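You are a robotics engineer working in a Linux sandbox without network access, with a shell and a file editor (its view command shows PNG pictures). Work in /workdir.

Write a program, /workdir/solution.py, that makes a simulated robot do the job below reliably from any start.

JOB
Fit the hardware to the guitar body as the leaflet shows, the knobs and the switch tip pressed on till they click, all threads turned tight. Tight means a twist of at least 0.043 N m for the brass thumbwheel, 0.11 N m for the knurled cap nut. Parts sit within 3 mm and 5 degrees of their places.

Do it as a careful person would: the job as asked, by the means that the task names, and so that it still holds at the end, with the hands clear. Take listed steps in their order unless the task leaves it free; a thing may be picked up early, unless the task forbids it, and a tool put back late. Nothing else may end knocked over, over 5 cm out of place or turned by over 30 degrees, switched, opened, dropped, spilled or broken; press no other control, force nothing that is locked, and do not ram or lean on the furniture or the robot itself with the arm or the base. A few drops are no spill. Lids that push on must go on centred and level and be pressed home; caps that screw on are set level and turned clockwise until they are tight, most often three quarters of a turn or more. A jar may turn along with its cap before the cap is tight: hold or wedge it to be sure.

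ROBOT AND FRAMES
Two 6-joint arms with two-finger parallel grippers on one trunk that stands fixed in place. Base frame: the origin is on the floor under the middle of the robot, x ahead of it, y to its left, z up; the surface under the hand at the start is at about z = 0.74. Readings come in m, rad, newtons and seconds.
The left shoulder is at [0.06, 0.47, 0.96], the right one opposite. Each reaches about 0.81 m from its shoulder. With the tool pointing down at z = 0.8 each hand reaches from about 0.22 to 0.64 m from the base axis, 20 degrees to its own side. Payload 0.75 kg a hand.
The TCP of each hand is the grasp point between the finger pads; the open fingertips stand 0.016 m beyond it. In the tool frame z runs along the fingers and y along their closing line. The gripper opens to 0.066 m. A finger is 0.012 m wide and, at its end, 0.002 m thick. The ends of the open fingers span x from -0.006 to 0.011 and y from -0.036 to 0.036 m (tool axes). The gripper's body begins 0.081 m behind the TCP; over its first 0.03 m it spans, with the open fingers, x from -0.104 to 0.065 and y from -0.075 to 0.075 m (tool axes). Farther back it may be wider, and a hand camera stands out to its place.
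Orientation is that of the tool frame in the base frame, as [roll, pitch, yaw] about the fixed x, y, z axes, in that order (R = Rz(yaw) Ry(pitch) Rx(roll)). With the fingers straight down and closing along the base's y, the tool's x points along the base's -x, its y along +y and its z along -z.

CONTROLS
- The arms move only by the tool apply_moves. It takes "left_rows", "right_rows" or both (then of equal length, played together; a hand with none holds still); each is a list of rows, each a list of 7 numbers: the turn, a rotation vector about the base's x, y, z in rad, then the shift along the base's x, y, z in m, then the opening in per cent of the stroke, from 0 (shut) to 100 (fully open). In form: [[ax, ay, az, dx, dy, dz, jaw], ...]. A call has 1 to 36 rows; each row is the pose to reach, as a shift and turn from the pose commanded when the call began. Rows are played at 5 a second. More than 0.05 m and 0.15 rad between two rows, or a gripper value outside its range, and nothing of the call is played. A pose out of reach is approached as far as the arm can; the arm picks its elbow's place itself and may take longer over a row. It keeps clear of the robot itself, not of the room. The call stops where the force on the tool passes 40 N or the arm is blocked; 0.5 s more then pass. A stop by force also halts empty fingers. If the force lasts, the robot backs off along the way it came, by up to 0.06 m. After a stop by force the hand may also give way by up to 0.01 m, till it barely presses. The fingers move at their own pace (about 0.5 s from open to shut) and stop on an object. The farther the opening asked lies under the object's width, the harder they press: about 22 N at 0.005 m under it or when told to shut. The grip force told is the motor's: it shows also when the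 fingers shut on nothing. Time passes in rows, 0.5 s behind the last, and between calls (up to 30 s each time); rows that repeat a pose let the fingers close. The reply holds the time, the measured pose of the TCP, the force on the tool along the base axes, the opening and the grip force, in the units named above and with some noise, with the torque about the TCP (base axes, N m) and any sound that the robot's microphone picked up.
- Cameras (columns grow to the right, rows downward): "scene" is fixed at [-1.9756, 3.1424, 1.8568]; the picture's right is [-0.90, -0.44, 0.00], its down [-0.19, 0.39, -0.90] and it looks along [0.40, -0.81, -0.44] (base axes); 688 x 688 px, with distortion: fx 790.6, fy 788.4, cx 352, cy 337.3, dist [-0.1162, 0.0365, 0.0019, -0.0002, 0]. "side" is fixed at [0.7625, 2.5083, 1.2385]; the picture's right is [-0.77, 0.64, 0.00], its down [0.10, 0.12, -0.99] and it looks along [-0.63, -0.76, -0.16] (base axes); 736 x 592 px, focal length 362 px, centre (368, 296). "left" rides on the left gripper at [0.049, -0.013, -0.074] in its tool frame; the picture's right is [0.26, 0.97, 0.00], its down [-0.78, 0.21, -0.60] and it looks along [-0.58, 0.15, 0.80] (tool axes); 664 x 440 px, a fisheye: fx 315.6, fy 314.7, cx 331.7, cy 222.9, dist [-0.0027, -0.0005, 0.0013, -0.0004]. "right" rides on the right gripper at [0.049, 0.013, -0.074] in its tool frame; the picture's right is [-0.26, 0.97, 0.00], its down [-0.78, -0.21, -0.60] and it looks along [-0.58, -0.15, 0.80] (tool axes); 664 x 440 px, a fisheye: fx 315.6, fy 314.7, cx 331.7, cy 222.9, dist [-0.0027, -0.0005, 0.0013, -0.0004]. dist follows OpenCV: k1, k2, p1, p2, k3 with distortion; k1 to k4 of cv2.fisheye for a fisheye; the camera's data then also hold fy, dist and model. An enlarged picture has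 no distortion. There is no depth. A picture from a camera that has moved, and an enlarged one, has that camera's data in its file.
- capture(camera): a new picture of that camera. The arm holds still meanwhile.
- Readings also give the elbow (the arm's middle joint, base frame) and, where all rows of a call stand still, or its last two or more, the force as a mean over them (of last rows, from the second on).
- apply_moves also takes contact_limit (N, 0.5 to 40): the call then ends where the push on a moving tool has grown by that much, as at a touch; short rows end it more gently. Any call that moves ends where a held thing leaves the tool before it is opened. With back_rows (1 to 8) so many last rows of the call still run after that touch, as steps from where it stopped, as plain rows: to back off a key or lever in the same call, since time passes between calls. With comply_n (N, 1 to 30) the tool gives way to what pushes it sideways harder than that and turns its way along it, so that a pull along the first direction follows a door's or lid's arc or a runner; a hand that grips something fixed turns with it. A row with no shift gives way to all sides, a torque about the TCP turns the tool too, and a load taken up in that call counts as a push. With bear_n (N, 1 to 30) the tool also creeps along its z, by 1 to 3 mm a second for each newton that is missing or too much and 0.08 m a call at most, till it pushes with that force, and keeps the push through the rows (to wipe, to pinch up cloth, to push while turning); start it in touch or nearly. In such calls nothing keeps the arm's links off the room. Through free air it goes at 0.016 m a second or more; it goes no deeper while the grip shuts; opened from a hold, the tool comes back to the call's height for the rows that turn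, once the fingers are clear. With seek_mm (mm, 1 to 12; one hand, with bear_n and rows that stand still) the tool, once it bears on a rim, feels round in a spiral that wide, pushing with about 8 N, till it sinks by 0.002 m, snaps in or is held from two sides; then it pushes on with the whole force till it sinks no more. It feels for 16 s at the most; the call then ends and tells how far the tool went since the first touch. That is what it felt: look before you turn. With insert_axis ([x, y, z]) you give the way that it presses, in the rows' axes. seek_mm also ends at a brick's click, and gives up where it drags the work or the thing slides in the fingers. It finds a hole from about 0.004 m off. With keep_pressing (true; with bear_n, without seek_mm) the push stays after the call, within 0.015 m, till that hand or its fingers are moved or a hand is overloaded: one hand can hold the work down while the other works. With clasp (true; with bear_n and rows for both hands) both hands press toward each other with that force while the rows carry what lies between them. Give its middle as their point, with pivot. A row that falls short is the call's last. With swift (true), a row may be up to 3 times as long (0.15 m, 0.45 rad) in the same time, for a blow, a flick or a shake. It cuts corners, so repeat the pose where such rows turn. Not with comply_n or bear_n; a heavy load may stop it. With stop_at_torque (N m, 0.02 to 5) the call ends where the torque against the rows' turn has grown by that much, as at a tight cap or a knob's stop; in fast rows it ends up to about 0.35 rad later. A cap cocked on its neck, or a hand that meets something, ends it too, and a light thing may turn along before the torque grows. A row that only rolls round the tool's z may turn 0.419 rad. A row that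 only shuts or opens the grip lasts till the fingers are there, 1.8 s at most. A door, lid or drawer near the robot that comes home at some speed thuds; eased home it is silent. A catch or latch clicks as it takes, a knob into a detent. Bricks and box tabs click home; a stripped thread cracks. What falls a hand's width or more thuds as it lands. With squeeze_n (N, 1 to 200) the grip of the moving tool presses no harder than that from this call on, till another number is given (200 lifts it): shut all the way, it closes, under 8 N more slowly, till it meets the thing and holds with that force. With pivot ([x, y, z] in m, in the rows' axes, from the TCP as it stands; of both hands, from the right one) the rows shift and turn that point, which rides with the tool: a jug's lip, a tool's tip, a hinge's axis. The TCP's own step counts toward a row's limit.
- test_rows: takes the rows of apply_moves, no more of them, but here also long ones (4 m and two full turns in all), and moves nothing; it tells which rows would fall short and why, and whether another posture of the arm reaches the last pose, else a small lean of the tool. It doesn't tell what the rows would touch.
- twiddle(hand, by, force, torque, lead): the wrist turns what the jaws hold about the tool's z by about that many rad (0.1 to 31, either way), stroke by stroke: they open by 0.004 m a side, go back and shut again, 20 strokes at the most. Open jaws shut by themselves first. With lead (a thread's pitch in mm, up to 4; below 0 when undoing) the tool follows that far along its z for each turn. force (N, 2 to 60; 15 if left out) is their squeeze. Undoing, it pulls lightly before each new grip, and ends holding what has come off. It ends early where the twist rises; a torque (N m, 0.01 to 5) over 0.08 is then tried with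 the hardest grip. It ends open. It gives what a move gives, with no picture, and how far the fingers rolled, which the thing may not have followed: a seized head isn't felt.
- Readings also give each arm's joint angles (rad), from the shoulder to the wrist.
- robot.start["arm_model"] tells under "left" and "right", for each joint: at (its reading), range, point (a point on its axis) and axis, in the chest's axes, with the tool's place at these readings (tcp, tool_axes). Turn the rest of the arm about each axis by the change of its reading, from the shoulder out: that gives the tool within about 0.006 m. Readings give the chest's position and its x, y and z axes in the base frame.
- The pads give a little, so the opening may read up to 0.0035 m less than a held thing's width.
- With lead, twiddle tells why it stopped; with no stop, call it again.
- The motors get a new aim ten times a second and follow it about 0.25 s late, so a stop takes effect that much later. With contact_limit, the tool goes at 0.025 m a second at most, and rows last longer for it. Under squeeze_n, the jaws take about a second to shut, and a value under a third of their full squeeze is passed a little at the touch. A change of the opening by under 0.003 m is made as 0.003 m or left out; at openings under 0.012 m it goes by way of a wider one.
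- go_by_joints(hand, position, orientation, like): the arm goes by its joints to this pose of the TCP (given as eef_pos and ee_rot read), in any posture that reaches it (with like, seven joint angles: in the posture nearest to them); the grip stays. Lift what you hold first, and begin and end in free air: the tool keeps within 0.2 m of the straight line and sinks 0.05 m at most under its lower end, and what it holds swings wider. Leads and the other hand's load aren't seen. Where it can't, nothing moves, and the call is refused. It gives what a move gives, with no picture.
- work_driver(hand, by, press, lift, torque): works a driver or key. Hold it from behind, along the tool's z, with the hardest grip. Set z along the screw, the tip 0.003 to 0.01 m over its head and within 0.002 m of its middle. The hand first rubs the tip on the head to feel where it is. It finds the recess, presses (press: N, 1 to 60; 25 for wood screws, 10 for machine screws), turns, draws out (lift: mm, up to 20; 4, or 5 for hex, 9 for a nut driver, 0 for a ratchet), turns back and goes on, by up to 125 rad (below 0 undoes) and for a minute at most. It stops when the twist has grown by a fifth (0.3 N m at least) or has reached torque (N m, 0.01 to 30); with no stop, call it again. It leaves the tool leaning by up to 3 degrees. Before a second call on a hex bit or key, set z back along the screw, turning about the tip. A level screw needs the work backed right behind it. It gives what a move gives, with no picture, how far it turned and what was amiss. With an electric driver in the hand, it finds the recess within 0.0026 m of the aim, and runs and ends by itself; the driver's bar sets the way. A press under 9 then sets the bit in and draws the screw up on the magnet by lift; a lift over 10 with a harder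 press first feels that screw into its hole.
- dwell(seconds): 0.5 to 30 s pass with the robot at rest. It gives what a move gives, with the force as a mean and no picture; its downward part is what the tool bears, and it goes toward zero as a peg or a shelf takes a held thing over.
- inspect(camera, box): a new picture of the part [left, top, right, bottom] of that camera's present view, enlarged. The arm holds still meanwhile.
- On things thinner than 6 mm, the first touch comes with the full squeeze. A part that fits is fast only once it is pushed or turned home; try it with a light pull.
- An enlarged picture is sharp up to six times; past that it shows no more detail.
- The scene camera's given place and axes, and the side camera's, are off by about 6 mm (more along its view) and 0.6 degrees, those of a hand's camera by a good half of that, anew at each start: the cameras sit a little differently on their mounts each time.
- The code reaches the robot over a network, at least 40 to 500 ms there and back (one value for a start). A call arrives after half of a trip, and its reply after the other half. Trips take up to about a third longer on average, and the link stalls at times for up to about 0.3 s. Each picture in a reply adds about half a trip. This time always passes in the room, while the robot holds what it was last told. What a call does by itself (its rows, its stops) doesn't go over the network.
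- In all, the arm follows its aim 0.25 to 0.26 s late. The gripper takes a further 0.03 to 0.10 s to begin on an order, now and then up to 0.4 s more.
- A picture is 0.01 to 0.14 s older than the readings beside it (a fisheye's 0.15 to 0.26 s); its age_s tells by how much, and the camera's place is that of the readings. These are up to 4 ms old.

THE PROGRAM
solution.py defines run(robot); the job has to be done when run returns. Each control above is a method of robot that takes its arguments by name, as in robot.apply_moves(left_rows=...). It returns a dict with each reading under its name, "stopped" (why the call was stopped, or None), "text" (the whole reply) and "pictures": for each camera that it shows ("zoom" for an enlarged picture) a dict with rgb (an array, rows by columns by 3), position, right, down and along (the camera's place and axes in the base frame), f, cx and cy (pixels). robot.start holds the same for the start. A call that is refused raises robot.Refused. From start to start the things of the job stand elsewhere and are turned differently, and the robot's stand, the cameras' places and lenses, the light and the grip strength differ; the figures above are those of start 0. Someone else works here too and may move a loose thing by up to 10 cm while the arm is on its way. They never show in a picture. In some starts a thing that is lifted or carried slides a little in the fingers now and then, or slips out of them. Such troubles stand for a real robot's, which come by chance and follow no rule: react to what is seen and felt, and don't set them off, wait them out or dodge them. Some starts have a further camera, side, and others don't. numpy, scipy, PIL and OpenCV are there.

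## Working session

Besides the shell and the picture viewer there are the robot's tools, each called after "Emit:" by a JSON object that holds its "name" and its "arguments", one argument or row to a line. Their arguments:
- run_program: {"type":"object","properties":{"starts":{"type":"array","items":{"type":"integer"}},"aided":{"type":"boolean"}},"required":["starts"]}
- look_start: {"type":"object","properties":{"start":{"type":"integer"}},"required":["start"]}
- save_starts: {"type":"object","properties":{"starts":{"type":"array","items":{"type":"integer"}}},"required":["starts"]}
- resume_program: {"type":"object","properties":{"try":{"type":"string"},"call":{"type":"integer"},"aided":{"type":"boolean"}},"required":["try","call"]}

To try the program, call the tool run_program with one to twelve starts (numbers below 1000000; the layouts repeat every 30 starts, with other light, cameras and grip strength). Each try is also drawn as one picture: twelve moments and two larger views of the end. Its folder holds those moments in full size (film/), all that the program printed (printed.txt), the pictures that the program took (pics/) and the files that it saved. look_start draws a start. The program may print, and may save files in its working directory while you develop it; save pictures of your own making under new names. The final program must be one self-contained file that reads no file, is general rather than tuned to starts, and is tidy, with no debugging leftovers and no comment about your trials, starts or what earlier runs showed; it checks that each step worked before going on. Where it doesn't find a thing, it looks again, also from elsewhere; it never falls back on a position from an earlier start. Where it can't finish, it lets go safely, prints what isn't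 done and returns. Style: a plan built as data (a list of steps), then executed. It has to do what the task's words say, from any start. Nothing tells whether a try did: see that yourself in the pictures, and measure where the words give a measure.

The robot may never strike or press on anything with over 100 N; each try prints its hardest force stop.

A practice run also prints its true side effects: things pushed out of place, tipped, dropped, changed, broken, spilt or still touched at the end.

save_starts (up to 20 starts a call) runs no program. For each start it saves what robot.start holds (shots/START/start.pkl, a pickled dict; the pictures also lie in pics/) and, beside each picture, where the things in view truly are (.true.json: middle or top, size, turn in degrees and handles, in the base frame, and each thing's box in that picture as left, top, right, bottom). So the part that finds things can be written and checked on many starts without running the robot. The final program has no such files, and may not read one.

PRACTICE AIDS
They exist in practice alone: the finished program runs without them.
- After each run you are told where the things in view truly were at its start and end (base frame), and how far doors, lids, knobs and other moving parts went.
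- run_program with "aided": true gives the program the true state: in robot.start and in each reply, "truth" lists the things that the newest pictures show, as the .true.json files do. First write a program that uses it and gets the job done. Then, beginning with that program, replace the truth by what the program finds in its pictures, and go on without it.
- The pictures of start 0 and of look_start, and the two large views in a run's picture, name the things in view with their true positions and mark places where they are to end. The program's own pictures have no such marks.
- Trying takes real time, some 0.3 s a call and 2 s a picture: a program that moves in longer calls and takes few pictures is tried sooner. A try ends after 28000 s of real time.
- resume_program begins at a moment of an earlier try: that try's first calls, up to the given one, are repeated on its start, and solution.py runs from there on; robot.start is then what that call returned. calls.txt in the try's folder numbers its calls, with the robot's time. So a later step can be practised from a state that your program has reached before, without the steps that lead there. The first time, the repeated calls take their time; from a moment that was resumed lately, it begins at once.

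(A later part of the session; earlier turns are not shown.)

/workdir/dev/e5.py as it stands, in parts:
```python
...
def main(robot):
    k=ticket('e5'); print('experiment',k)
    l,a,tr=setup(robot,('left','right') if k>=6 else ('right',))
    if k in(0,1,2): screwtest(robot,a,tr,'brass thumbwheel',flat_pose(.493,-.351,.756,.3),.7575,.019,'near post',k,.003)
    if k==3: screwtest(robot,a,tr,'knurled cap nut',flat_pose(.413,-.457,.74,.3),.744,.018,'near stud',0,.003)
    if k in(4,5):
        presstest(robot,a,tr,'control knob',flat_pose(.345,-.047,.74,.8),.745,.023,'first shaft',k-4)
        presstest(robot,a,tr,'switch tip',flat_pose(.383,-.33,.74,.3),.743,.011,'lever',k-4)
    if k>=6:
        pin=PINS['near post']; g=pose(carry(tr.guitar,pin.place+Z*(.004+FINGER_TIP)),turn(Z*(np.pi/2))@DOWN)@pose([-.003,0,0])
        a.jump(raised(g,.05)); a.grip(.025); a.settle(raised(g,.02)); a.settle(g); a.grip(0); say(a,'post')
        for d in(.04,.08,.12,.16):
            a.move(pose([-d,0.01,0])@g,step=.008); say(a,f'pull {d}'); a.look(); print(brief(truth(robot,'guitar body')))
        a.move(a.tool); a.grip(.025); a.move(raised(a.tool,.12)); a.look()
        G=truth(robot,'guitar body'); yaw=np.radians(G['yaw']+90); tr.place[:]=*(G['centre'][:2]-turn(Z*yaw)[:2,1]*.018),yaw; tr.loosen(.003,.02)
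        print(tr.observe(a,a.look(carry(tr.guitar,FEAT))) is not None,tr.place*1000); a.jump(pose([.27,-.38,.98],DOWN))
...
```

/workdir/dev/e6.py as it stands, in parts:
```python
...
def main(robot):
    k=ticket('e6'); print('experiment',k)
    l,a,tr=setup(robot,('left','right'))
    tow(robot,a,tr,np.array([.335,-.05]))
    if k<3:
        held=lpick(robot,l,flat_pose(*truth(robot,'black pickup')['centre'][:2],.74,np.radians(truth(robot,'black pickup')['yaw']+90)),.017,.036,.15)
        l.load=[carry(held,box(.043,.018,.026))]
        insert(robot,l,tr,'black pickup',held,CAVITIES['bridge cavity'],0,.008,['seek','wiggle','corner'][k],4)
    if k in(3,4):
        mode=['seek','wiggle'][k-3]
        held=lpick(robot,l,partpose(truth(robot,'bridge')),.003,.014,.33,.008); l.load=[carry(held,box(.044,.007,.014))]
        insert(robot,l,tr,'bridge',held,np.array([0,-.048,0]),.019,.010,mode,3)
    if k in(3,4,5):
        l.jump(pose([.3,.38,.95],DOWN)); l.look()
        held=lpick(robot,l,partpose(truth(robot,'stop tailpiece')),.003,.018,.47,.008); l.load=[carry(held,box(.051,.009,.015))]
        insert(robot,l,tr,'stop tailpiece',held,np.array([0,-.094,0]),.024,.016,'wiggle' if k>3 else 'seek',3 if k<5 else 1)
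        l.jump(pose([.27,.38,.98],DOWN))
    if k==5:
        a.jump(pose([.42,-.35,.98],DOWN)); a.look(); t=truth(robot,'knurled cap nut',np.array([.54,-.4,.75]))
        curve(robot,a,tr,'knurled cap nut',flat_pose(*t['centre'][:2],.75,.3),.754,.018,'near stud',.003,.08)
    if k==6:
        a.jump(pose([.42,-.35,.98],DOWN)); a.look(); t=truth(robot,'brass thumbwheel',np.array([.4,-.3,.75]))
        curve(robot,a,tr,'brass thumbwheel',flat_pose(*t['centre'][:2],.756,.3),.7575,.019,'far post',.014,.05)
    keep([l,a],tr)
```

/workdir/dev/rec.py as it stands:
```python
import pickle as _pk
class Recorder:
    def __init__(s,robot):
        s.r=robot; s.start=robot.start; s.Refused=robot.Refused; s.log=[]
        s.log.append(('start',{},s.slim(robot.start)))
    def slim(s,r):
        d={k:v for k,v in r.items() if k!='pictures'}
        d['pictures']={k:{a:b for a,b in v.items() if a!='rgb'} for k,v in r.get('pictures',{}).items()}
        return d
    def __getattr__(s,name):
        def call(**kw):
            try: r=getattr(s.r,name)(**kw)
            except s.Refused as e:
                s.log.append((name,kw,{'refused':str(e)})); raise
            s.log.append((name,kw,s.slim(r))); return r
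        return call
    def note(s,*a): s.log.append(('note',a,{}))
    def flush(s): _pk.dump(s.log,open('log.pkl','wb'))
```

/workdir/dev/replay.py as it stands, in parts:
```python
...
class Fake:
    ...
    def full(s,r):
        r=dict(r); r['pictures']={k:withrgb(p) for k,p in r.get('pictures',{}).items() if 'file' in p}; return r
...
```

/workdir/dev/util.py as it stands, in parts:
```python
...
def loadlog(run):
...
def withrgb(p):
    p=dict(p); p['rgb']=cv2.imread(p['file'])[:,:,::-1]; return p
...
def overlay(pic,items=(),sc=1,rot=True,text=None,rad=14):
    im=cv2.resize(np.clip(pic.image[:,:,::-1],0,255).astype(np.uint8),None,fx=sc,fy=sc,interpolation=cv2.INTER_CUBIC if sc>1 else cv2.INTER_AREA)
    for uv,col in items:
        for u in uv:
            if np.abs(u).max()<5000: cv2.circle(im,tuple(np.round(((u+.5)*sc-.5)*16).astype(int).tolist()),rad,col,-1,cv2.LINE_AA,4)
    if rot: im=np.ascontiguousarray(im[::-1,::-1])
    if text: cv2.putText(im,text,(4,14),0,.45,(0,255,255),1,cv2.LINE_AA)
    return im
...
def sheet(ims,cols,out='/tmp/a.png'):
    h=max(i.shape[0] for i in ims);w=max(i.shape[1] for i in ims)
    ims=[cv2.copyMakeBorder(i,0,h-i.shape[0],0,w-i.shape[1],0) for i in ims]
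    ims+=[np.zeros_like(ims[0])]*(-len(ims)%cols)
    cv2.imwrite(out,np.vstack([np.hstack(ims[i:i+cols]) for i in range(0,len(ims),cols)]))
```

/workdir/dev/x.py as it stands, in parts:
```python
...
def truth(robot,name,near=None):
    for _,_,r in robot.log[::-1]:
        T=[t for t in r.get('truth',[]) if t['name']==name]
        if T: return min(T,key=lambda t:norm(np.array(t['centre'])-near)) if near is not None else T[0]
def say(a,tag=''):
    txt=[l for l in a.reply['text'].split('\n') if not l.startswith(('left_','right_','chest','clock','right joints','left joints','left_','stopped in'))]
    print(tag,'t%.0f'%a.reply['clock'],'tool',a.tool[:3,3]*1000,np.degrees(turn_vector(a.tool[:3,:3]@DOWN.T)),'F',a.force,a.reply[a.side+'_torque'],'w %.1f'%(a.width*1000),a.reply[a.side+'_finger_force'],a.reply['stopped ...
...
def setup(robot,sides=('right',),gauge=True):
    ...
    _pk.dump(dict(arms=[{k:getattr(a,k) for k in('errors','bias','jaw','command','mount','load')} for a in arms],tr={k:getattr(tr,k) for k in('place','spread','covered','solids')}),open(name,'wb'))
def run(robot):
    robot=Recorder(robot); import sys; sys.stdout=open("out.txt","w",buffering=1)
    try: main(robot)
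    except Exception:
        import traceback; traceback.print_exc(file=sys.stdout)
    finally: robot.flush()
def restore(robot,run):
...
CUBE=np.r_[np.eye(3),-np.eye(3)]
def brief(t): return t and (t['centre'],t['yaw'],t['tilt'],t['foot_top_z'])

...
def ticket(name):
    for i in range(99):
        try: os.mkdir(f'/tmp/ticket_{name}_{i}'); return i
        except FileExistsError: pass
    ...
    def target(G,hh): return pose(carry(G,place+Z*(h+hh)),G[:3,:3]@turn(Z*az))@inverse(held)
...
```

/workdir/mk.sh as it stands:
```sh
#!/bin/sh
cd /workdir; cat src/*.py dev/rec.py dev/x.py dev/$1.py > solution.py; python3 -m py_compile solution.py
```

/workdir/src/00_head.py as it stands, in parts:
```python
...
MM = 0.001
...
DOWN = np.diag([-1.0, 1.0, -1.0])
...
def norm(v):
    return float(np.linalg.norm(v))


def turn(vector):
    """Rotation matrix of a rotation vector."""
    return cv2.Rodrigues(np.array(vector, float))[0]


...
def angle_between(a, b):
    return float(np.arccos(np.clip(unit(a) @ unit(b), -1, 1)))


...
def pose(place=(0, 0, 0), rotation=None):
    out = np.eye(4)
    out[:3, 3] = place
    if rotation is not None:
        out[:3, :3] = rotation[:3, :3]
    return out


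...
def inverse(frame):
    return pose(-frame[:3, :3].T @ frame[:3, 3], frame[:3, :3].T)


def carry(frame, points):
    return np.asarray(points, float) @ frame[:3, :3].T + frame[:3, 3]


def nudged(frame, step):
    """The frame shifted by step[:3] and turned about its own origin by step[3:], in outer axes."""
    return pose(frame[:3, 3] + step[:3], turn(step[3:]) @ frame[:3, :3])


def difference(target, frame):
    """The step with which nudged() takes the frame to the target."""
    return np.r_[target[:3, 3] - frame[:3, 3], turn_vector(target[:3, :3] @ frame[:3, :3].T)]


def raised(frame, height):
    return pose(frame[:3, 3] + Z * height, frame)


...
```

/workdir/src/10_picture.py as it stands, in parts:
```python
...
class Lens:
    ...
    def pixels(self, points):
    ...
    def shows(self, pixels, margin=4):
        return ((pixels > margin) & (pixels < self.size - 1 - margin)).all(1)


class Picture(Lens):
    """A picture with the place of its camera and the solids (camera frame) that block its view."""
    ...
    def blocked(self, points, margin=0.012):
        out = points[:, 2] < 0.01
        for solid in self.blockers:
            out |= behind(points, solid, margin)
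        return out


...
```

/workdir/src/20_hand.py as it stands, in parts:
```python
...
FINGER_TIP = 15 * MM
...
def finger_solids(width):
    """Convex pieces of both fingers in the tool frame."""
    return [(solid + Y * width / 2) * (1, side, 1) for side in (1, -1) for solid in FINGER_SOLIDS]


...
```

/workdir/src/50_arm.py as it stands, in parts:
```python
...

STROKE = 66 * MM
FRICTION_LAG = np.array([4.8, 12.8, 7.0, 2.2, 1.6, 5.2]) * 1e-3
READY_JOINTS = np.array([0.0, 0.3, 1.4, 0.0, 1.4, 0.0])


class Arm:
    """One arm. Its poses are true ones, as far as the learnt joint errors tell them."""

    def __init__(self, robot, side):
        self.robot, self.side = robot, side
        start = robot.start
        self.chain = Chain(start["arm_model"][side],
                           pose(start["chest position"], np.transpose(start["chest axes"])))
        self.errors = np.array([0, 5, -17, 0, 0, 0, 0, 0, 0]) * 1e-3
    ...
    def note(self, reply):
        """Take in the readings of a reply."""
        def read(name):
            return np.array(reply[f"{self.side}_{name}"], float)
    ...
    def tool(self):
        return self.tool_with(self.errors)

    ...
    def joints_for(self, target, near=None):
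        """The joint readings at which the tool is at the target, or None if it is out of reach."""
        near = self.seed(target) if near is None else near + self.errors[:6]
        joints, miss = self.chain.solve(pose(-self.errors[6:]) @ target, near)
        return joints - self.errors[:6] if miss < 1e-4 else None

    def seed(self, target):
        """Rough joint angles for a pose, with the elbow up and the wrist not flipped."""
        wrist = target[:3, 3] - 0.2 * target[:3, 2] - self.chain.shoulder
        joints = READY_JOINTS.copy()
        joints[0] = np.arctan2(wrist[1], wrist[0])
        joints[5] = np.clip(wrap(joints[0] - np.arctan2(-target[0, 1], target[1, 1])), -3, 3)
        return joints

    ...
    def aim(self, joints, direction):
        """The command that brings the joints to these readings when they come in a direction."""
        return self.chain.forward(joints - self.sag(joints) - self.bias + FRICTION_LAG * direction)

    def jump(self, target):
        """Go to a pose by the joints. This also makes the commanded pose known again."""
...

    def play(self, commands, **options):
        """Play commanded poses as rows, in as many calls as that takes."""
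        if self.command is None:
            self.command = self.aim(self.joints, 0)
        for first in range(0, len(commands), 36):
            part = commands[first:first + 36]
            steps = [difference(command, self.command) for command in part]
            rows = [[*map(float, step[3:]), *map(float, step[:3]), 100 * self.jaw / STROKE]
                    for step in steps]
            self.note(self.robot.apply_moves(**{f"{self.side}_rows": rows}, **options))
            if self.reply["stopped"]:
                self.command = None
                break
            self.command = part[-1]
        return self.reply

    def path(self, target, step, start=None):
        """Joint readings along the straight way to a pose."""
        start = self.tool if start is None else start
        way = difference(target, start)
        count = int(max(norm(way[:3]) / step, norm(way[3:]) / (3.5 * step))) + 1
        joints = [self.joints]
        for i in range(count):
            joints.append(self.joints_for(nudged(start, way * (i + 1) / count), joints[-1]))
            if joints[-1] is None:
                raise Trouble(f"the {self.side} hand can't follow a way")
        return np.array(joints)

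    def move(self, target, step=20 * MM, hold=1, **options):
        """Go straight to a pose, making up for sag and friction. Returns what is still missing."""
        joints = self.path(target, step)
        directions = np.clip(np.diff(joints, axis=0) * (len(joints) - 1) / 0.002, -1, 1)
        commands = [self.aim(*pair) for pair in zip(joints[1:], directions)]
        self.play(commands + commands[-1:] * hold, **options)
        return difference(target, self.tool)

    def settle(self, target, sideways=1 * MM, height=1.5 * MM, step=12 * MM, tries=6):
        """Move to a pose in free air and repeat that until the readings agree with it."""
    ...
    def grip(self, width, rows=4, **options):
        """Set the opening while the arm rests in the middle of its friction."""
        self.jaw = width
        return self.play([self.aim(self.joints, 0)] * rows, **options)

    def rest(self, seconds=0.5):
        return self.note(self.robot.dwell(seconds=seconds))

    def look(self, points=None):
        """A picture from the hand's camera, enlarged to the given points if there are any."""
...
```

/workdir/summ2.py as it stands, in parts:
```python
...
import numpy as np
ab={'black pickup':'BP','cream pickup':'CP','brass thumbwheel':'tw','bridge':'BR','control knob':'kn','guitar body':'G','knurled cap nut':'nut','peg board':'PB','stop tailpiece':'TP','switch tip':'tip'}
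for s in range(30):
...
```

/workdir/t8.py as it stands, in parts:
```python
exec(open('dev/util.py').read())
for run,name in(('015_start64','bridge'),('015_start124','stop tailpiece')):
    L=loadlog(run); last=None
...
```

View /tmp/a.png

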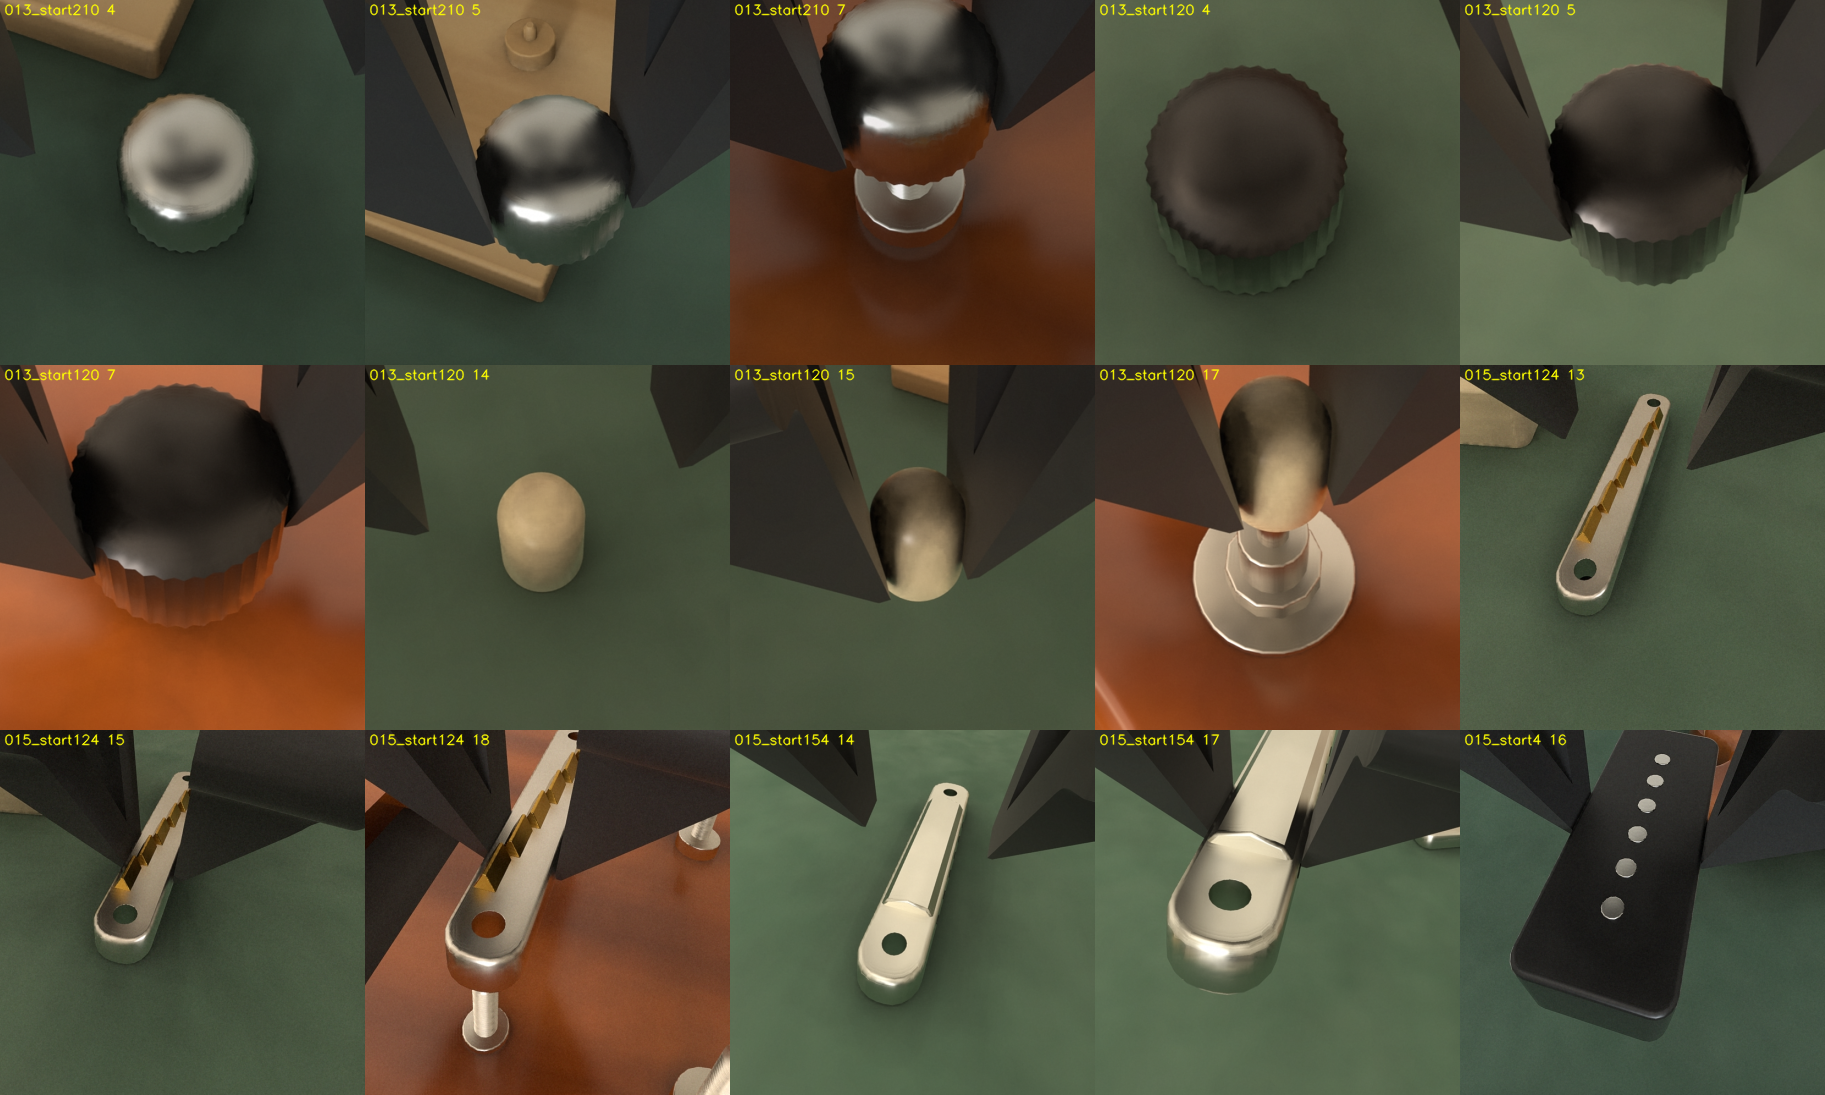

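```bash
cd /workdir && cat > t11.py <<'E'
exec(open('dev/util.py').read())
L=loadlog('013_start60'); S=L[0][2]
for p in S['pictures'].values(): p['rgb']=np.zeros((440,664,3))
class R: start=S
r=Arm(R,'right')
print(r.chain.points, r.chain.tool[:3,3], np.linalg.norm(r.chain.points-r.chain.tool[:3,3],axis=1))
def lean(p,th,az): return pose(p,turn(Z*az)@turn(-Y*th)@DOWN)
gx,gy=np.meshgrid(np.arange(.2,.81,.02),np.arange(-.6,.06,.02)); P=np.c_[gx.ravel(),gy.ravel(),np.full(gx.size,.748)]
P=P[(np.hypot(P[:,0]-.06,P[:,1]+.47)<.76)&~((P[:,0]>.42)&(P[:,1]>-.2))]
pic=Picture(S['pictures']['right'],None,[carry(inverse(r.mount),s) for s in finger_solids(.066)])
C=[];Q=[]
for x in np.arange(.27,.62,.05):
 for y in np.arange(-.45,.01,.05):
  for z in(.95,1.0):
   for az in(-.6,-.3,0,.3,.6):
    for th in(-.25,0):
     T=lean([x,y,z],th,az); w=T[:3,3]-.2*T[:3,2]-r.chain.shoulder
     if norm(w)>.59 or norm(w[:2])<.2: continue
     cam=T@r.mount; c=carry(inverse(cam),P); px=pic.pixels(c)
     ok=pic.shows(px,15)&~pic.blocked(c,.06)&(np.hypot(*(px-pic.centre).T)<315)
     d=np.linalg.norm(c,axis=1); cosi=(cam[2,3]-.748)/d
     C.append((x,y,z,th,az)); Q.append(ok*np.clip(cosi/d/2.4,0,1))
Q=np.array(Q); print(Q.shape)
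def score(q): s=np.sort(q,0)[::-1]; return (np.sqrt(s[0])+.6*np.sqrt(s[1])).mean()
rng=np.random.default_rng(0)
for n in(4,5):
  best=None
  for t in range(4):
    idx=list(rng.integers(len(Q),size=n))
    for it in range(3):
      for k in range(n):
        s=np.sort(Q[[j for i,j in enumerate(idx) if i!=k]],0)[::-1]
        a=np.maximum(s[0],Q); b=np.maximum(np.minimum(s[0],Q),s[1]); idx[k]=int((np.sqrt(a)+.6*np.sqrt(b)).mean(1).argmax())
    if best is None or score(Q[idx])>best[0]: best=(score(Q[idx]),idx)
  s=np.sort(Q[best[1]],0)[::-1]; print(n,best[0],np.array([C[i] for i in best[1]]),np.percentile(s[0],[0,1,5,50]),np.percentile(s[1],[1,5,10,50]))
E
python3 t11.py
```

```text
[[ 0.06  -0.47   0.912]
 [ 0.06  -0.47   0.96 ]
 [ 0.12  -0.449  1.259]
 [ 0.309 -0.384  1.25 ]
 [ 0.404 -0.351  1.245]
 [ 0.402 -0.352  1.14 ]] [ 0.4   -0.352  1.045] [0.384 0.37  0.365 0.226 0.2   0.095]
(1027, 771)
4 1.4119393366264086 [[ 0.32 -0.2   1.   -0.25  0.3 ]
 [ 0.32 -0.35  1.   -0.25  0.  ]
 [ 0.47 -0.3   1.   -0.25  0.3 ]
 [ 0.57 -0.45  1.    0.   -0.3 ]] [0.    0.548 0.642 1.   ] [0.    0.    0.326 0.73 ]
5 1.486900378662364 [[ 0.27 -0.05  1.   -0.25  0.3 ]
 [ 0.32 -0.25  1.   -0.25  0.3 ]
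 [ 0.47 -0.3   1.   -0.25  0.3 ]
 [ 0.37 -0.4   1.   -0.25  0.  ]
 [ 0.57 -0.45  1.    0.   -0.3 ]] [0.    0.574 0.682 1.   ] [0.    0.434 0.486 0.816]
```

```bash
cd /workdir && python3 - <<'E'
s=open('src/50_arm.py').read()
old=s[s.index('    def play(self'):s.index('    def path(self')]
new='''    def play(self, commands, **options):
        """Play commanded poses as rows, in as many calls as that takes."""
        if self.command is None:
            self.command = self.aim(self.joints, 0)
        commands = [row for pair in zip([self.command] + commands, commands) for row in rows_between(*pair)]
        for first in range(0, len(commands), 36):
            part = commands[first:first + 36]
            steps = [difference(command, self.command) for command in part]
            rows = [[*map(float, step[3:]), *map(float, step[:3]), 100 * self.jaw / STROKE]
                    for step in steps]
            self.note(self.robot.apply_moves(**{f"{self.side}_rows": rows}, **options))
            self.command = None if self.reply["stopped"] else part[-1]
            if self.reply["stopped"]:
                break
        return self.reply

'''
s=s.replace(old,new)
s=s.replace('''class Arm:''','''def rows_between(start, end):
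    """Poses from one command to the next in steps that a row may take."""
    step = difference(end, start)
    only_rolls = norm(step[:3]) < 0.2 * MM and angle_between(start[:3, 2], end[:3, 2]) < 0.002
    count = int(max(norm(step[:3]) / 0.048, norm(step[3:]) / (0.41 if only_rolls else 0.145))) + 1
    return [nudged(start, step * (i + 1) / count) for i in range(count)]


class Arm:''')
s=s.replace('''        near = self.seed(target) if''','''        if norm(carry(target, -WRIST_LENGTH * Z) - self.chain.shoulder) > WRIST_REACH:
            return None
        near = self.seed(target) if''')
s=s.replace('target[:3, 3] - 0.2 * target[:3, 2] - self.chain.shoulder','carry(target, -WRIST_LENGTH * Z) - self.chain.shoulder')
s=s.replace('STROKE = 66 * MM\n','STROKE = 66 * MM\nWRIST_LENGTH, WRIST_REACH = 0.2, 0.606\n')
open('src/50_arm.py','w').write(s)
s=open('dev/rec.py').read()
open('dev/rec.py','w').write(s+'\n')
s=open('dev/x.py').read()
s=s.replace("""def run(robot):
""","""def run(robot):
    old=Arm.picture
    def picture(a,data):
        robot.note('picture',dict(camera=a.camera,tool=a.tool,mount=a.mount,width=a.width,side=a.side,tag=TAG[0])); return old(a,data)
    Arm.picture=picture
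""")
s=s.replace("CUBE=np","TAG=[None]\nCUBE=np")
open('dev/x.py','w').write(s)
E
cat >> dev/util.py <<'E'

def shots(run):
    L=loadlog(run); out=[]
    for i,(n,a,r) in enumerate(L):
        if n=='note' and a[0]=='picture':
            j=i-1
            while L[j][0]=='note': j-=1
            r=L[j][2]; d=dict(a[1]); d.update(run=run,i=j,data=r['pictures'].get('zoom') or r['pictures'][d['side']],truth=r.get('truth')); out.append(d)
    return out
def aspicture(d,fingers=True):
    return Picture(withrgb(d['data']),d['camera'],[carry(inverse(d['mount']),s) for s in finger_solids(d['width'])] if fingers else [])
E
cat > dev/e7.py <<'E'
SURVEY=[(.30,-.40,-.25,0),(.57,-.45,0,-.3),(.47,-.30,-.25,.3),(.32,-.25,-.25,.3),(.27,-.05,-.25,.3)]
WIDTH={'brass thumbwheel':.019,'knurled cap nut':.018,'control knob':.023,'switch tip':.011,'bridge':.014,'stop tailpiece':.018,'black pickup':.035,'cream pickup':.035}
def closeup(robot,a,t,rng,turnby=0):
    c=np.array(t['centre']); d=c-a.chain.shoulder; az=np.arctan2(d[1],d[0])
    for th in(0,.15,.3,.45,.6,.75,.85):
        T=lean(c+Z*.025,th,az)@pose([-.004,0,-FINGER_TIP],turn(Z*turnby))
        if th>.35 and turnby: T=lean(c+Z*.025,th,az)@pose([-.004,0,-FINGER_TIP],turn(Z*turnby*.2))
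        if a.joints_for(T) is not None and a.joints_for(raised(T,.05)) is not None and a.joints_for(raised(T,.05))[2]>.4: break
    else: print('unreachable',t); return
    a.jump(raised(T,.05)); a.move(T); TAG[0]=('close',t['name'],c)
    a.look(c+(max(t['size'])*.55+.012)*CUBE*[1,1,.5]); a.move(raised(T,.07),hold=0)
def main(robot):
    l,r,tr=setup(robot,('left','right')); rng=np.random.default_rng(ticket('e7'))
    r.jump(lean([.3,-.4,1],-.25,0)); things={}
    for a,s in((l,-1),(r,1)):
        for x,y,th,az in SURVEY:
            a.jump(lean([x,y*s,1],th,az*s)); a.rest(); TAG[0]=('survey',); a.look()
            for t in robot.log[-2][2]['truth']:
                if t['name'] in WIDTH: things[t['name'],round(t['centre'][0]/.02),round(t['centre'][1]/.02)]=t
        a.jump(lean([.3,-.4*s,1],-.25,0))
    print('guitar',tr.place)
    for a,names in((l,list(WIDTH)[4:]),(r,list(WIDTH)[:4])):
        mine=[t for t in things.values() if t['name'] in names]
        for t in mine:
            try:
                closeup(robot,a,t,rng)
                if t['tilt']>5: closeup(robot,a,t,rng,1.3)
                c=np.array(t['centre']); t=truth(robot,t['name'],c); c=np.array(t['centre'])
                if norm((c-a.chain.shoulder)[:2])>.56 or t['tilt']>5 or abs(c[1])<.25 and c[0]>.4: continue
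                yaw=np.radians(t['yaw']+90); d=c-a.chain.shoulder
                if a is r: yaw=np.arctan2(d[1],d[0])
                if np.cos(yaw)*d[0]+np.sin(yaw)*d[1]<0: yaw+=np.pi
                g=lean([c[0],c[1],t['foot_top_z'][0]+(.015 if 'pickup' in t['name'] else .003)+FINGER_TIP],0,yaw)@pose([-.003,0,0])
                a.jump(raised(g,.06)); a.grip(WIDTH[t['name']]+.014,1); a.settle(raised(g,.02),.002,.003); a.move(g); a.grip(0); TAG[0]=('gripped',t['name'],c)
                size=(max(t['size'])*.55+.006)*CUBE*[1,1,.5]; held=carry(inverse(a.tool),c)
                a.look(c+size); a.move(raised(g,.08)); say(a,t['name']); TAG[0]=('held',t['name'],c); a.look(carry(a.tool,held)+size)
                a.move(a.tool@pose(rotation=turn(np.r_[rng.normal(size=2)*.12,0]))); a.grip(.066); a.rest(1); TAG[0]=('wide',); a.jump(raised(g,.14)); a.rest(); a.look()
                n=truth(robot,t['name'],c); print('dropped',t['name'],np.round(np.subtract(n['centre'],c)*1000),n['tilt'],n['foot_top_z'])
                closeup(robot,a,n,rng,rng.uniform(-.6,.6))
                if n['tilt']>5: closeup(robot,a,n,rng,1.3)
            except (Trouble,robot.Refused) as e: print('trouble',e)
        a.jump(lean([.3,.4 if a is l else -.4,1],-.25,0))
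    for x,y,th,az in SURVEY[:4]:
        r.jump(lean([x,y,1],th,az)); r.rest(); TAG[0]=('survey',); r.look()
E
./mk.sh e7
```

```text
(no output)
```

Emit:
{"name": "run_program", "arguments": {
  "starts": [32,37,38,40,51,54,47],
  "aided": true
}}

```text
start 32: the program ran to its end; ended at 283 s after 240 calls; force stops 0; side effects: none; picture: runs/016_start32/film.png
truly, at the start (base frame, m): cream pickup middle [0.556, 0.294, 0.753], turned 72.0 degrees; black pickup middle [0.411, 0.407, 0.753], turned 43.0 degrees; bridge middle [0.609, 0.378, 0.747], turned -112.0 degrees; stop tailpiece middle [0.704, 0.432, 0.747], turned -28.0 degrees; brass thumbwheel middle [0.462, -0.292, 0.759], turned 96.0 degrees; brass thumbwheel middle [0.467, -0.337, 0.759], turned 96.0 degrees; knurled cap nut middle [0.439, -0.408, 0.749], turned -86.0 degrees; knurled cap nut middle [0.683, -0.329, 0.747], turned 115.0 degrees; control knob middle [0.461, -0.506, 0.748], turned -10.0 degrees; control knob middle [0.617, -0.252, 0.748], turned 91.0 degrees; switch tip middle [0.634, -0.431, 0.748], turned 148.0 degrees; peg board middle [0.497, -0.333, 0.75], turned -84.0 degrees; guitar body middle [0.568, -0.014, 0.773], turned -90.0 degrees
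truly, at the end (base frame, m): cream pickup middle [0.564, 0.338, 0.757], turned 80.0 degrees; black pickup middle [0.411, 0.422, 0.753], turned 69.0 degrees; bridge middle [0.604, 0.372, 0.747], turned -78.0 degrees; stop tailpiece middle [0.704, 0.432, 0.747], turned -28.0 degrees; brass thumbwheel middle [0.492, -0.279, 0.753], turned 131.0 degrees; brass thumbwheel middle [0.465, -0.338, 0.759], turned 97.0 degrees; knurled cap nut middle [0.683, -0.329, 0.747], turned 115.0 degrees; control knob middle [0.427, -0.482, 0.748], turned 5.0 degrees; control knob middle [0.617, -0.252, 0.748], turned 91.0 degrees; switch tip middle [0.634, -0.431, 0.748], turned 148.0 degrees; peg board middle [0.495, -0.334, 0.75], turned -83.0 degrees; wound coil middle [0.31, 0.705, 0.747], turned -86.0 degrees; pickup cover middle [0.4, 0.7, 0.752], turned -93.0 degrees; guitar body middle [0.568, -0.014, 0.773], turned -90.0 degrees; drilled block middle [0.225, 0.715, 0.747], turned -90.0 degrees

start 37: the program ran to its end; ended at 277 s after 252 calls; force stops 0; side effects: none; picture: runs/016_start37/film.png
truly, at the start (base frame, m): cream pickup middle [0.416, 0.196, 0.753], turned -3.0 degrees; black pickup middle [0.551, 0.209, 0.753], turned -163.0 degrees; bridge middle [0.415, 0.336, 0.747], turned -168.0 degrees; stop tailpiece middle [0.629, 0.237, 0.747], turned -18.0 degrees; brass thumbwheel middle [0.6, -0.403, 0.759], turned 102.0 degrees; brass thumbwheel middle [0.609, -0.447, 0.759], turned 102.0 degrees; knurled cap nut middle [0.5, -0.295, 0.747], turned -111.0 degrees; knurled cap nut middle [0.622, -0.327, 0.747], turned -88.0 degrees; control knob middle [0.375, -0.315, 0.748], turned 155.0 degrees; control knob middle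 [0.412, -0.256, 0.748], turned 67.0 degrees; switch tip middle [0.542, -0.439, 0.745], turned -46.0 degrees; guitar body middle [0.618, -0.064, 0.773], turned -90.0 degrees
truly, at the end (base frame, m): cream pickup middle [0.402, 0.133, 0.753], turned -3.0 degrees; black pickup middle [0.551, 0.209, 0.753], turned -163.0 degrees; bridge middle [0.408, 0.331, 0.747], turned -11.0 degrees; stop tailpiece middle [0.629, 0.237, 0.747], turned -18.0 degrees; brass thumbwheel middle [0.628, -0.433, 0.753], turned -162.0 degrees; brass thumbwheel middle [0.59, -0.426, 0.753], turned -23.0 degrees; knurled cap nut middle [0.477, -0.289, 0.749], turned -122.0 degrees; knurled cap nut middle [0.622, -0.327, 0.747], turned -88.0 degrees; control knob middle [0.343, -0.365, 0.748], turned 169.0 degrees; control knob middle [0.416, -0.251, 0.751], turned 61.0 degrees; switch tip middle [0.542, -0.439, 0.745], turned -46.0 degrees; wound coil middle [0.36, 0.655, 0.747], turned -86.0 degrees; drilled block middle [0.275, 0.665, 0.747], turned -90.0 degrees; pickup cover middle [0.45, 0.65, 0.752], turned -93.0 degrees; guitar body middle [0.618, -0.064, 0.773], turned -90.0 degrees; peg board middle [0.637, -0.441, 0.75], turned -78.0 degrees

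start 38: the program ran to its end; ended at 293 s after 258 calls; force stops 0; side effects: none; picture: runs/016_start38/film.png
truly, at the start (base frame, m): cream pickup middle [0.537, 0.255, 0.753], turned -48.0 degrees; black pickup middle [0.479, 0.46, 0.753], turned 166.0 degrees; bridge middle [0.309, 0.16, 0.747], turned -89.0 degrees; stop tailpiece middle [0.729, 0.357, 0.747], turned -168.0 degrees; brass thumbwheel middle [0.465, -0.308, 0.759], turned 103.0 degrees; brass thumbwheel middle [0.474, -0.352, 0.759], turned 103.0 degrees; knurled cap nut middle [0.457, -0.456, 0.747], turned -156.0 degrees; knurled cap nut middle [0.427, -0.345, 0.749], turned 122.0 degrees; control knob middle [0.389, -0.221, 0.748], turned -113.0 degrees; control knob middle [0.697, -0.321, 0.748], turned -12.0 degrees; peg board middle [0.504, -0.345, 0.75], turned -77.0 degrees; guitar body middle [0.568, -0.014, 0.773], turned -90.0 degrees
truly, at the end (base frame, m): cream pickup middle [0.553, 0.24, 0.753], turned -50.0 degrees; black pickup middle [0.478, 0.462, 0.753], turned 167.0 degrees; bridge middle [0.309, 0.168, 0.747], turned -131.0 degrees; stop tailpiece middle [0.729, 0.357, 0.747], turned -168.0 degrees; brass thumbwheel middle [0.464, -0.308, 0.759], turned 118.0 degrees; brass thumbwheel middle [0.469, -0.356, 0.76], turned 113.0 degrees; knurled cap nut middle [0.427, -0.345, 0.749], turned 122.0 degrees; control knob middle [0.348, -0.184, 0.751], turned -149.0 degrees; control knob middle [0.697, -0.321, 0.748], turned -12.0 degrees; switch tip middle [0.649, -0.446, 0.748], turned -152.0 degrees; peg board middle [0.504, -0.345, 0.75], turned -77.0 degrees; wound coil middle [0.31, 0.705, 0.747], turned -86.0 degrees; pickup cover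 middle [0.4, 0.7, 0.752], turned -93.0 degrees; guitar body middle [0.568, -0.014, 0.773], turned -90.0 degrees; drilled block middle [0.225, 0.715, 0.747], turned -90.0 degrees

start 40: the program ran to its end; ended at 251 s after 216 calls; force stops 0; side effects: none; picture: runs/016_start40/film.png
truly, at the start (base frame, m): cream pickup middle [0.353, 0.121, 0.753], turned 176.0 degrees; black pickup middle [0.477, 0.247, 0.753], turned -63.0 degrees; bridge middle [0.516, 0.383, 0.747], turned -74.0 degrees; stop tailpiece middle [0.607, 0.316, 0.747], turned 177.0 degrees; brass thumbwheel middle [0.509, -0.28, 0.759], turned 86.0 degrees; brass thumbwheel middle [0.505, -0.325, 0.759], turned 86.0 degrees; knurled cap nut middle [0.538, -0.417, 0.749], turned -91.0 degrees; knurled cap nut middle [0.654, -0.342, 0.747], turned -142.0 degrees; control knob middle [0.694, -0.39, 0.748], turned -127.0 degrees; control knob middle [0.296, -0.421, 0.748], turned 179.0 degrees; switch tip middle [0.623, -0.387, 0.745], turned -158.0 degrees; peg board middle [0.535, -0.327, 0.75], turned -94.0 degrees; guitar body middle [0.568, -0.014, 0.773], turned -90.0 degrees
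truly, at the end (base frame, m): cream pickup middle [0.353, 0.121, 0.753], turned 176.0 degrees; black pickup middle [0.477, 0.247, 0.753], turned -63.0 degrees; bridge middle [0.443, 0.415, 0.747], turned 101.0 degrees; stop tailpiece middle [0.607, 0.316, 0.747], turned 177.0 degrees; brass thumbwheel middle [0.537, -0.227, 0.75], turned -60.0 degrees; brass thumbwheel middle [0.503, -0.303, 0.753], turned -88.0 degrees; knurled cap nut middle [0.654, -0.342, 0.747], turned -142.0 degrees; control knob middle [0.694, -0.39, 0.748], turned -127.0 degrees; control knob middle [0.31, -0.372, 0.751], turned -176.0 degrees; switch tip middle [0.623, -0.387, 0.745], turned -158.0 degrees; peg board middle [0.534, -0.328, 0.75], turned -93.0 degrees; wound coil middle [0.31, 0.705, 0.747], turned -86.0 degrees; pickup cover middle [0.4, 0.7, 0.752], turned -93.0 degrees; guitar body middle [0.568, -0.014, 0.773], turned -90.0 degrees; drilled block middle [0.225, 0.715, 0.747], turned -90.0 degrees

start 51: the program ran to its end; ended at 280 s after 182 calls; force stops 0; side effects: none; picture: runs/016_start51/film.png
truly, at the start (base frame, m): cream pickup middle [0.583, 0.178, 0.753], turned -91.0 degrees; black pickup middle [0.385, 0.19, 0.753], turned 173.0 degrees; bridge middle [0.615, 0.278, 0.747], turned 92.0 degrees; stop tailpiece middle [0.594, 0.363, 0.747], turned 38.0 degrees; brass thumbwheel middle [0.492, -0.368, 0.759], turned 90.0 degrees; brass thumbwheel middle [0.492, -0.413, 0.759], turned 90.0 degrees; knurled cap nut middle [0.48, -0.498, 0.749], turned -84.0 degrees; knurled cap nut middle [0.539, -0.367, 0.76], turned 128.0 degrees; control knob middle [0.361, -0.178, 0.748], turned 98.0 degrees; control knob middle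 [0.638, -0.305, 0.748], turned 41.0 degrees; switch tip middle [0.615, -0.358, 0.748], turned 160.0 degrees; guitar body middle [0.618, -0.064, 0.773], turned -90.0 degrees; peg board middle [0.522, -0.413, 0.75], turned -90.0 degrees
truly, at the end (base frame, m): cream pickup middle [0.583, 0.178, 0.753], turned -91.0 degrees; black pickup middle [0.385, 0.19, 0.753], turned 173.0 degrees; bridge middle [0.615, 0.278, 0.747], turned 92.0 degrees; stop tailpiece middle [0.652, 0.387, 0.747], turned 13.0 degrees; brass thumbwheel middle [0.49, -0.368, 0.759], turned 93.0 degrees; brass thumbwheel middle [0.491, -0.413, 0.759], turned 94.0 degrees; knurled cap nut middle [0.537, -0.368, 0.76], turned 128.0 degrees; control knob middle [0.444, -0.182, 0.748], turned 93.0 degrees; control knob middle [0.638, -0.305, 0.748], turned 41.0 degrees; switch tip middle [0.615, -0.358, 0.748], turned 160.0 degrees; peg board middle [0.521, -0.413, 0.75], turned -90.0 degrees; wound coil middle [0.36, 0.655, 0.747], turned -86.0 degrees; drilled block middle [0.275, 0.665, 0.747], turned -90.0 degrees; pickup cover middle [0.45, 0.65, 0.752], turned -93.0 degrees; guitar body middle [0.618, -0.064, 0.773], turned -90.0 degrees

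start 54: the program ran to its end; ended at 274 s after 250 calls; force stops 0; side effects: none; picture: runs/016_start54/film.png
truly, at the start (base frame, m): cream pickup middle [0.507, 0.316, 0.753], turned 172.0 degrees; black pickup middle [0.597, 0.481, 0.753], turned -105.0 degrees; bridge middle [0.685, 0.263, 0.747], turned -82.0 degrees; stop tailpiece middle [0.357, 0.342, 0.747], turned 35.0 degrees; brass thumbwheel middle [0.369, -0.316, 0.759], turned 90.0 degrees; brass thumbwheel middle [0.369, -0.361, 0.759], turned 90.0 degrees; knurled cap nut middle [0.379, -0.1, 0.747], turned -131.0 degrees; control knob middle [0.662, -0.338, 0.748], turned -67.0 degrees; control knob middle [0.535, -0.283, 0.748], turned 173.0 degrees; switch tip middle [0.444, -0.331, 0.755], turned -36.0 degrees; guitar body middle [0.568, -0.014, 0.773], turned -90.0 degrees; peg board middle [0.399, -0.361, 0.75], turned -90.0 degrees
truly, at the end (base frame, m): cream pickup middle [0.507, 0.316, 0.753], turned 172.0 degrees; black pickup middle [0.61, 0.529, 0.753], turned -116.0 degrees; bridge middle [0.685, 0.263, 0.747], turned -82.0 degrees; stop tailpiece middle [0.365, 0.342, 0.747], turned 64.0 degrees; brass thumbwheel middle [0.366, -0.266, 0.743], turned 29.0 degrees; knurled cap nut middle [0.563, -0.523, 0.747], turned -166.0 degrees; control knob middle [0.662, -0.338, 0.748], turned -67.0 degrees; control knob middle [0.629, -0.331, 0.748], turned -171.0 degrees; switch tip middle [0.415, -0.343, 0.755], turned -52.0 degrees; peg board middle [0.398, -0.361, 0.75], turned -90.0 degrees; wound coil middle [0.31, 0.705, 0.747], turned -86.0 degrees; pickup cover middle [0.4, 0.7, 0.752], turned -93.0 degrees; guitar body middle [0.568, -0.014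, 0.773], turned -90.0 degrees; drilled block middle [0.225, 0.715, 0.747], turned -90.0 degrees

start 47: the program ran to its end; ended at 299 s after 272 calls; force stops 0; side effects: none; picture: runs/016_start47/film.png
truly, at the start (base frame, m): cream pickup middle [0.326, 0.136, 0.753], turned -112.0 degrees; black pickup middle [0.373, 0.27, 0.753], turned -113.0 degrees; bridge middle [0.677, 0.267, 0.747], turned 35.0 degrees; stop tailpiece middle [0.528, 0.264, 0.747], turned -98.0 degrees; brass thumbwheel middle [0.371, -0.307, 0.759], turned 111.0 degrees; brass thumbwheel middle [0.387, -0.349, 0.759], turned 111.0 degrees; knurled cap nut middle [0.419, -0.355, 0.757], turned -118.0 degrees; knurled cap nut middle [0.611, -0.426, 0.747], turned -59.0 degrees; control knob middle [0.654, -0.419, 0.748], turned 74.0 degrees; control knob middle [0.579, -0.265, 0.748], turned 57.0 degrees; peg board middle [0.415, -0.339, 0.75], turned -69.0 degrees; guitar body middle [0.568, -0.014, 0.773], turned -90.0 degrees
truly, at the end (base frame, m): cream pickup middle [0.324, 0.137, 0.753], turned -107.0 degrees; black pickup middle [0.371, 0.278, 0.753], turned -105.0 degrees; bridge middle [0.677, 0.267, 0.747], turned 35.0 degrees; stop tailpiece middle [0.5, 0.194, 0.749], turned 113.0 degrees; brass thumbwheel middle [0.371, -0.307, 0.759], turned 117.0 degrees; brass thumbwheel middle [0.413, -0.336, 0.753], turned 116.0 degrees; knurled cap nut middle [0.422, -0.359, 0.757], turned -117.0 degrees; control knob middle [0.654, -0.419, 0.748], turned 74.0 degrees; control knob middle [0.57, -0.233, 0.748], turned 63.0 degrees; switch tip middle [0.655, -0.252, 0.748], turned -138.0 degrees; peg board middle [0.414, -0.339, 0.75], turned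 -69.0 degrees; wound coil middle [0.31, 0.705, 0.747], turned -86.0 degrees; pickup cover middle [0.4, 0.7, 0.752], turned -93.0 degrees; guitar body middle [0.568, -0.014, 0.773], turned -90.0 degrees; drilled block middle [0.225, 0.715, 0.747], turned -90.0 degrees
```

```bash
cd /workdir && grep -hE "^(dropped|trouble|unreach|Trace)" runs/016_*/out.txt | cut -c1-90 | sort | awk '{printf "%s ; ", $0} END{print ""}' | sed 's/dropped //g'; grep -hE " w 0.0| left the" runs/016_*/out.txt | cut -c1-60; cat > t12.py <<'E'
exec(open('dev/util.py').read())
S=[d for r in sorted(glob.glob('runs/016_*')) for d in shots(r.split('/')[1])]
pickle.dump(S,open('pics2.pkl','wb'))
def tr_of(d):
    T=[t for t in d['truth'] if t['name']==d['tag'][1]]
    return min(T,key=lambda t:norm(np.array(t['centre'])-d['tag'][2])) if T else None
sel=[(i,d) for i,d in enumerate(S) if d['tag'] and d['tag'][0]=='close' and tr_of(d) and tr_of(d)['tilt']>5]
print(len(S),len(sel))
sheet([overlay(aspicture(d),sc=.3,text=f"{i} T{tr_of(d)['tilt']}") for i,d in sel],9)
E
python3 t12.py
```

```text
black pickup [ 0. 15.  0.] 0 [0.74, 0.766] ; black pickup [-1.  2.  0.] 0 [0.74, 0.766] ; black pickup [-2.  8.  0.] 0 [0.74, 0.766] ; black pickup [13. 48.  0.] 0 [0.74, 0.766] ; brass thumbwheel [  0. -45.   0.] 0 [0.756, 0.763] ; brass thumbwheel [ -5. -23.  -6.] 180 [0.75, 0.757] ; brass thumbwheel [ 29. -30.  -6.] 180 [0.75, 0.757] ; brass thumbwheel [ 63. -25.  -6.] 0 [0.75, 0.757] ; brass thumbwheel [-1.  0.  0.] 0 [0.756, 0.763] ; brass thumbwheel [-1.  0.  0.] 0 [0.756, 0.763] ; brass thumbwheel [-1.  0.  0.] 0 [0.756, 0.763] ; brass thumbwheel [-1.  0.  0.] 0 [0.756, 0.763] ; brass thumbwheel [-1. 25. -6.] 180 [0.75, 0.757] ; brass thumbwheel [-5. -4.  1.] 45 [0.749, 0.771] ; brass thumbwheel [0. 0. 0.]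 0 [0.756, 0.763] ; brass thumbwheel [20. 15. -6.] 180 [0.75, 0.757] ; brass thumbwheel [26. 13. -6.] 180 [0.75, 0.757] ; brass thumbwheel [31. 14. -6.] 180 [0.75, 0.757] ; bridge [-11.  13.   0.] 90 [0.74, 0.754] ; bridge [-5. -6.  0.] 0 [0.74, 0.753] ; bridge [-7. -5.  0.] 90 [0.74, 0.754] ; bridge [0. 8. 0.] 0 [0.74, 0.753] ; control knob [ 94. -48.   0.] 0 [0.74, 0.757] ; control knob [-32. -50.   0.] 0 [0.74, 0.757] ; control knob [-34.  24.   0.] 0 [0.74, 0.757] ; control knob [-41.  37.   3.] 88 [0.734, 0.768] ; control knob [-9. 32.  0.] 0 [0.74, 0.757] ; control knob [14. 49.  3.] 88 [0.734, 0.768] ; control knob [4. 5. 3.] 86 [0.739, 0.763] ; cream pickup [ 16. -15.   0.] 0 [0.74, 0.766] ; cream pickup [-2.  1.  0.] 0 [0.74, 0.766] ; cream pickup [10. 44.  4.] 90 [0.74, 0.775] ; knurled cap nut [  2. -82.   0.] 0 [0.74, 0.753] ; knurled cap nut [ 3. -3.  0.] 0 [0.75, 0.763] ; knurled cap nut [ 8. 15.  0.] 0 [0.74, 0.753] ; knurled cap nut [-1. -3.  0.] 0 [0.74, 0.753] ; knurled cap nut [-23.   2.   0.] 0 [0.74, 0.753] ; knurled cap nut [-23.   6.   2.] 90 [0.738, 0.759] ; stop tailpiece [ 0. 20.  2.] 90 [0.74, 0.758] ; stop tailpiece [58. 24.  0.] 0 [0.74, 0.755] ; stop tailpiece [8. 0. 0.] 0 [0.74, 0.755] ; trouble the left hand can't reach a pose ; trouble the left hand can't reach a pose ; trouble the left hand can't reach a pose ; 
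411 46
```

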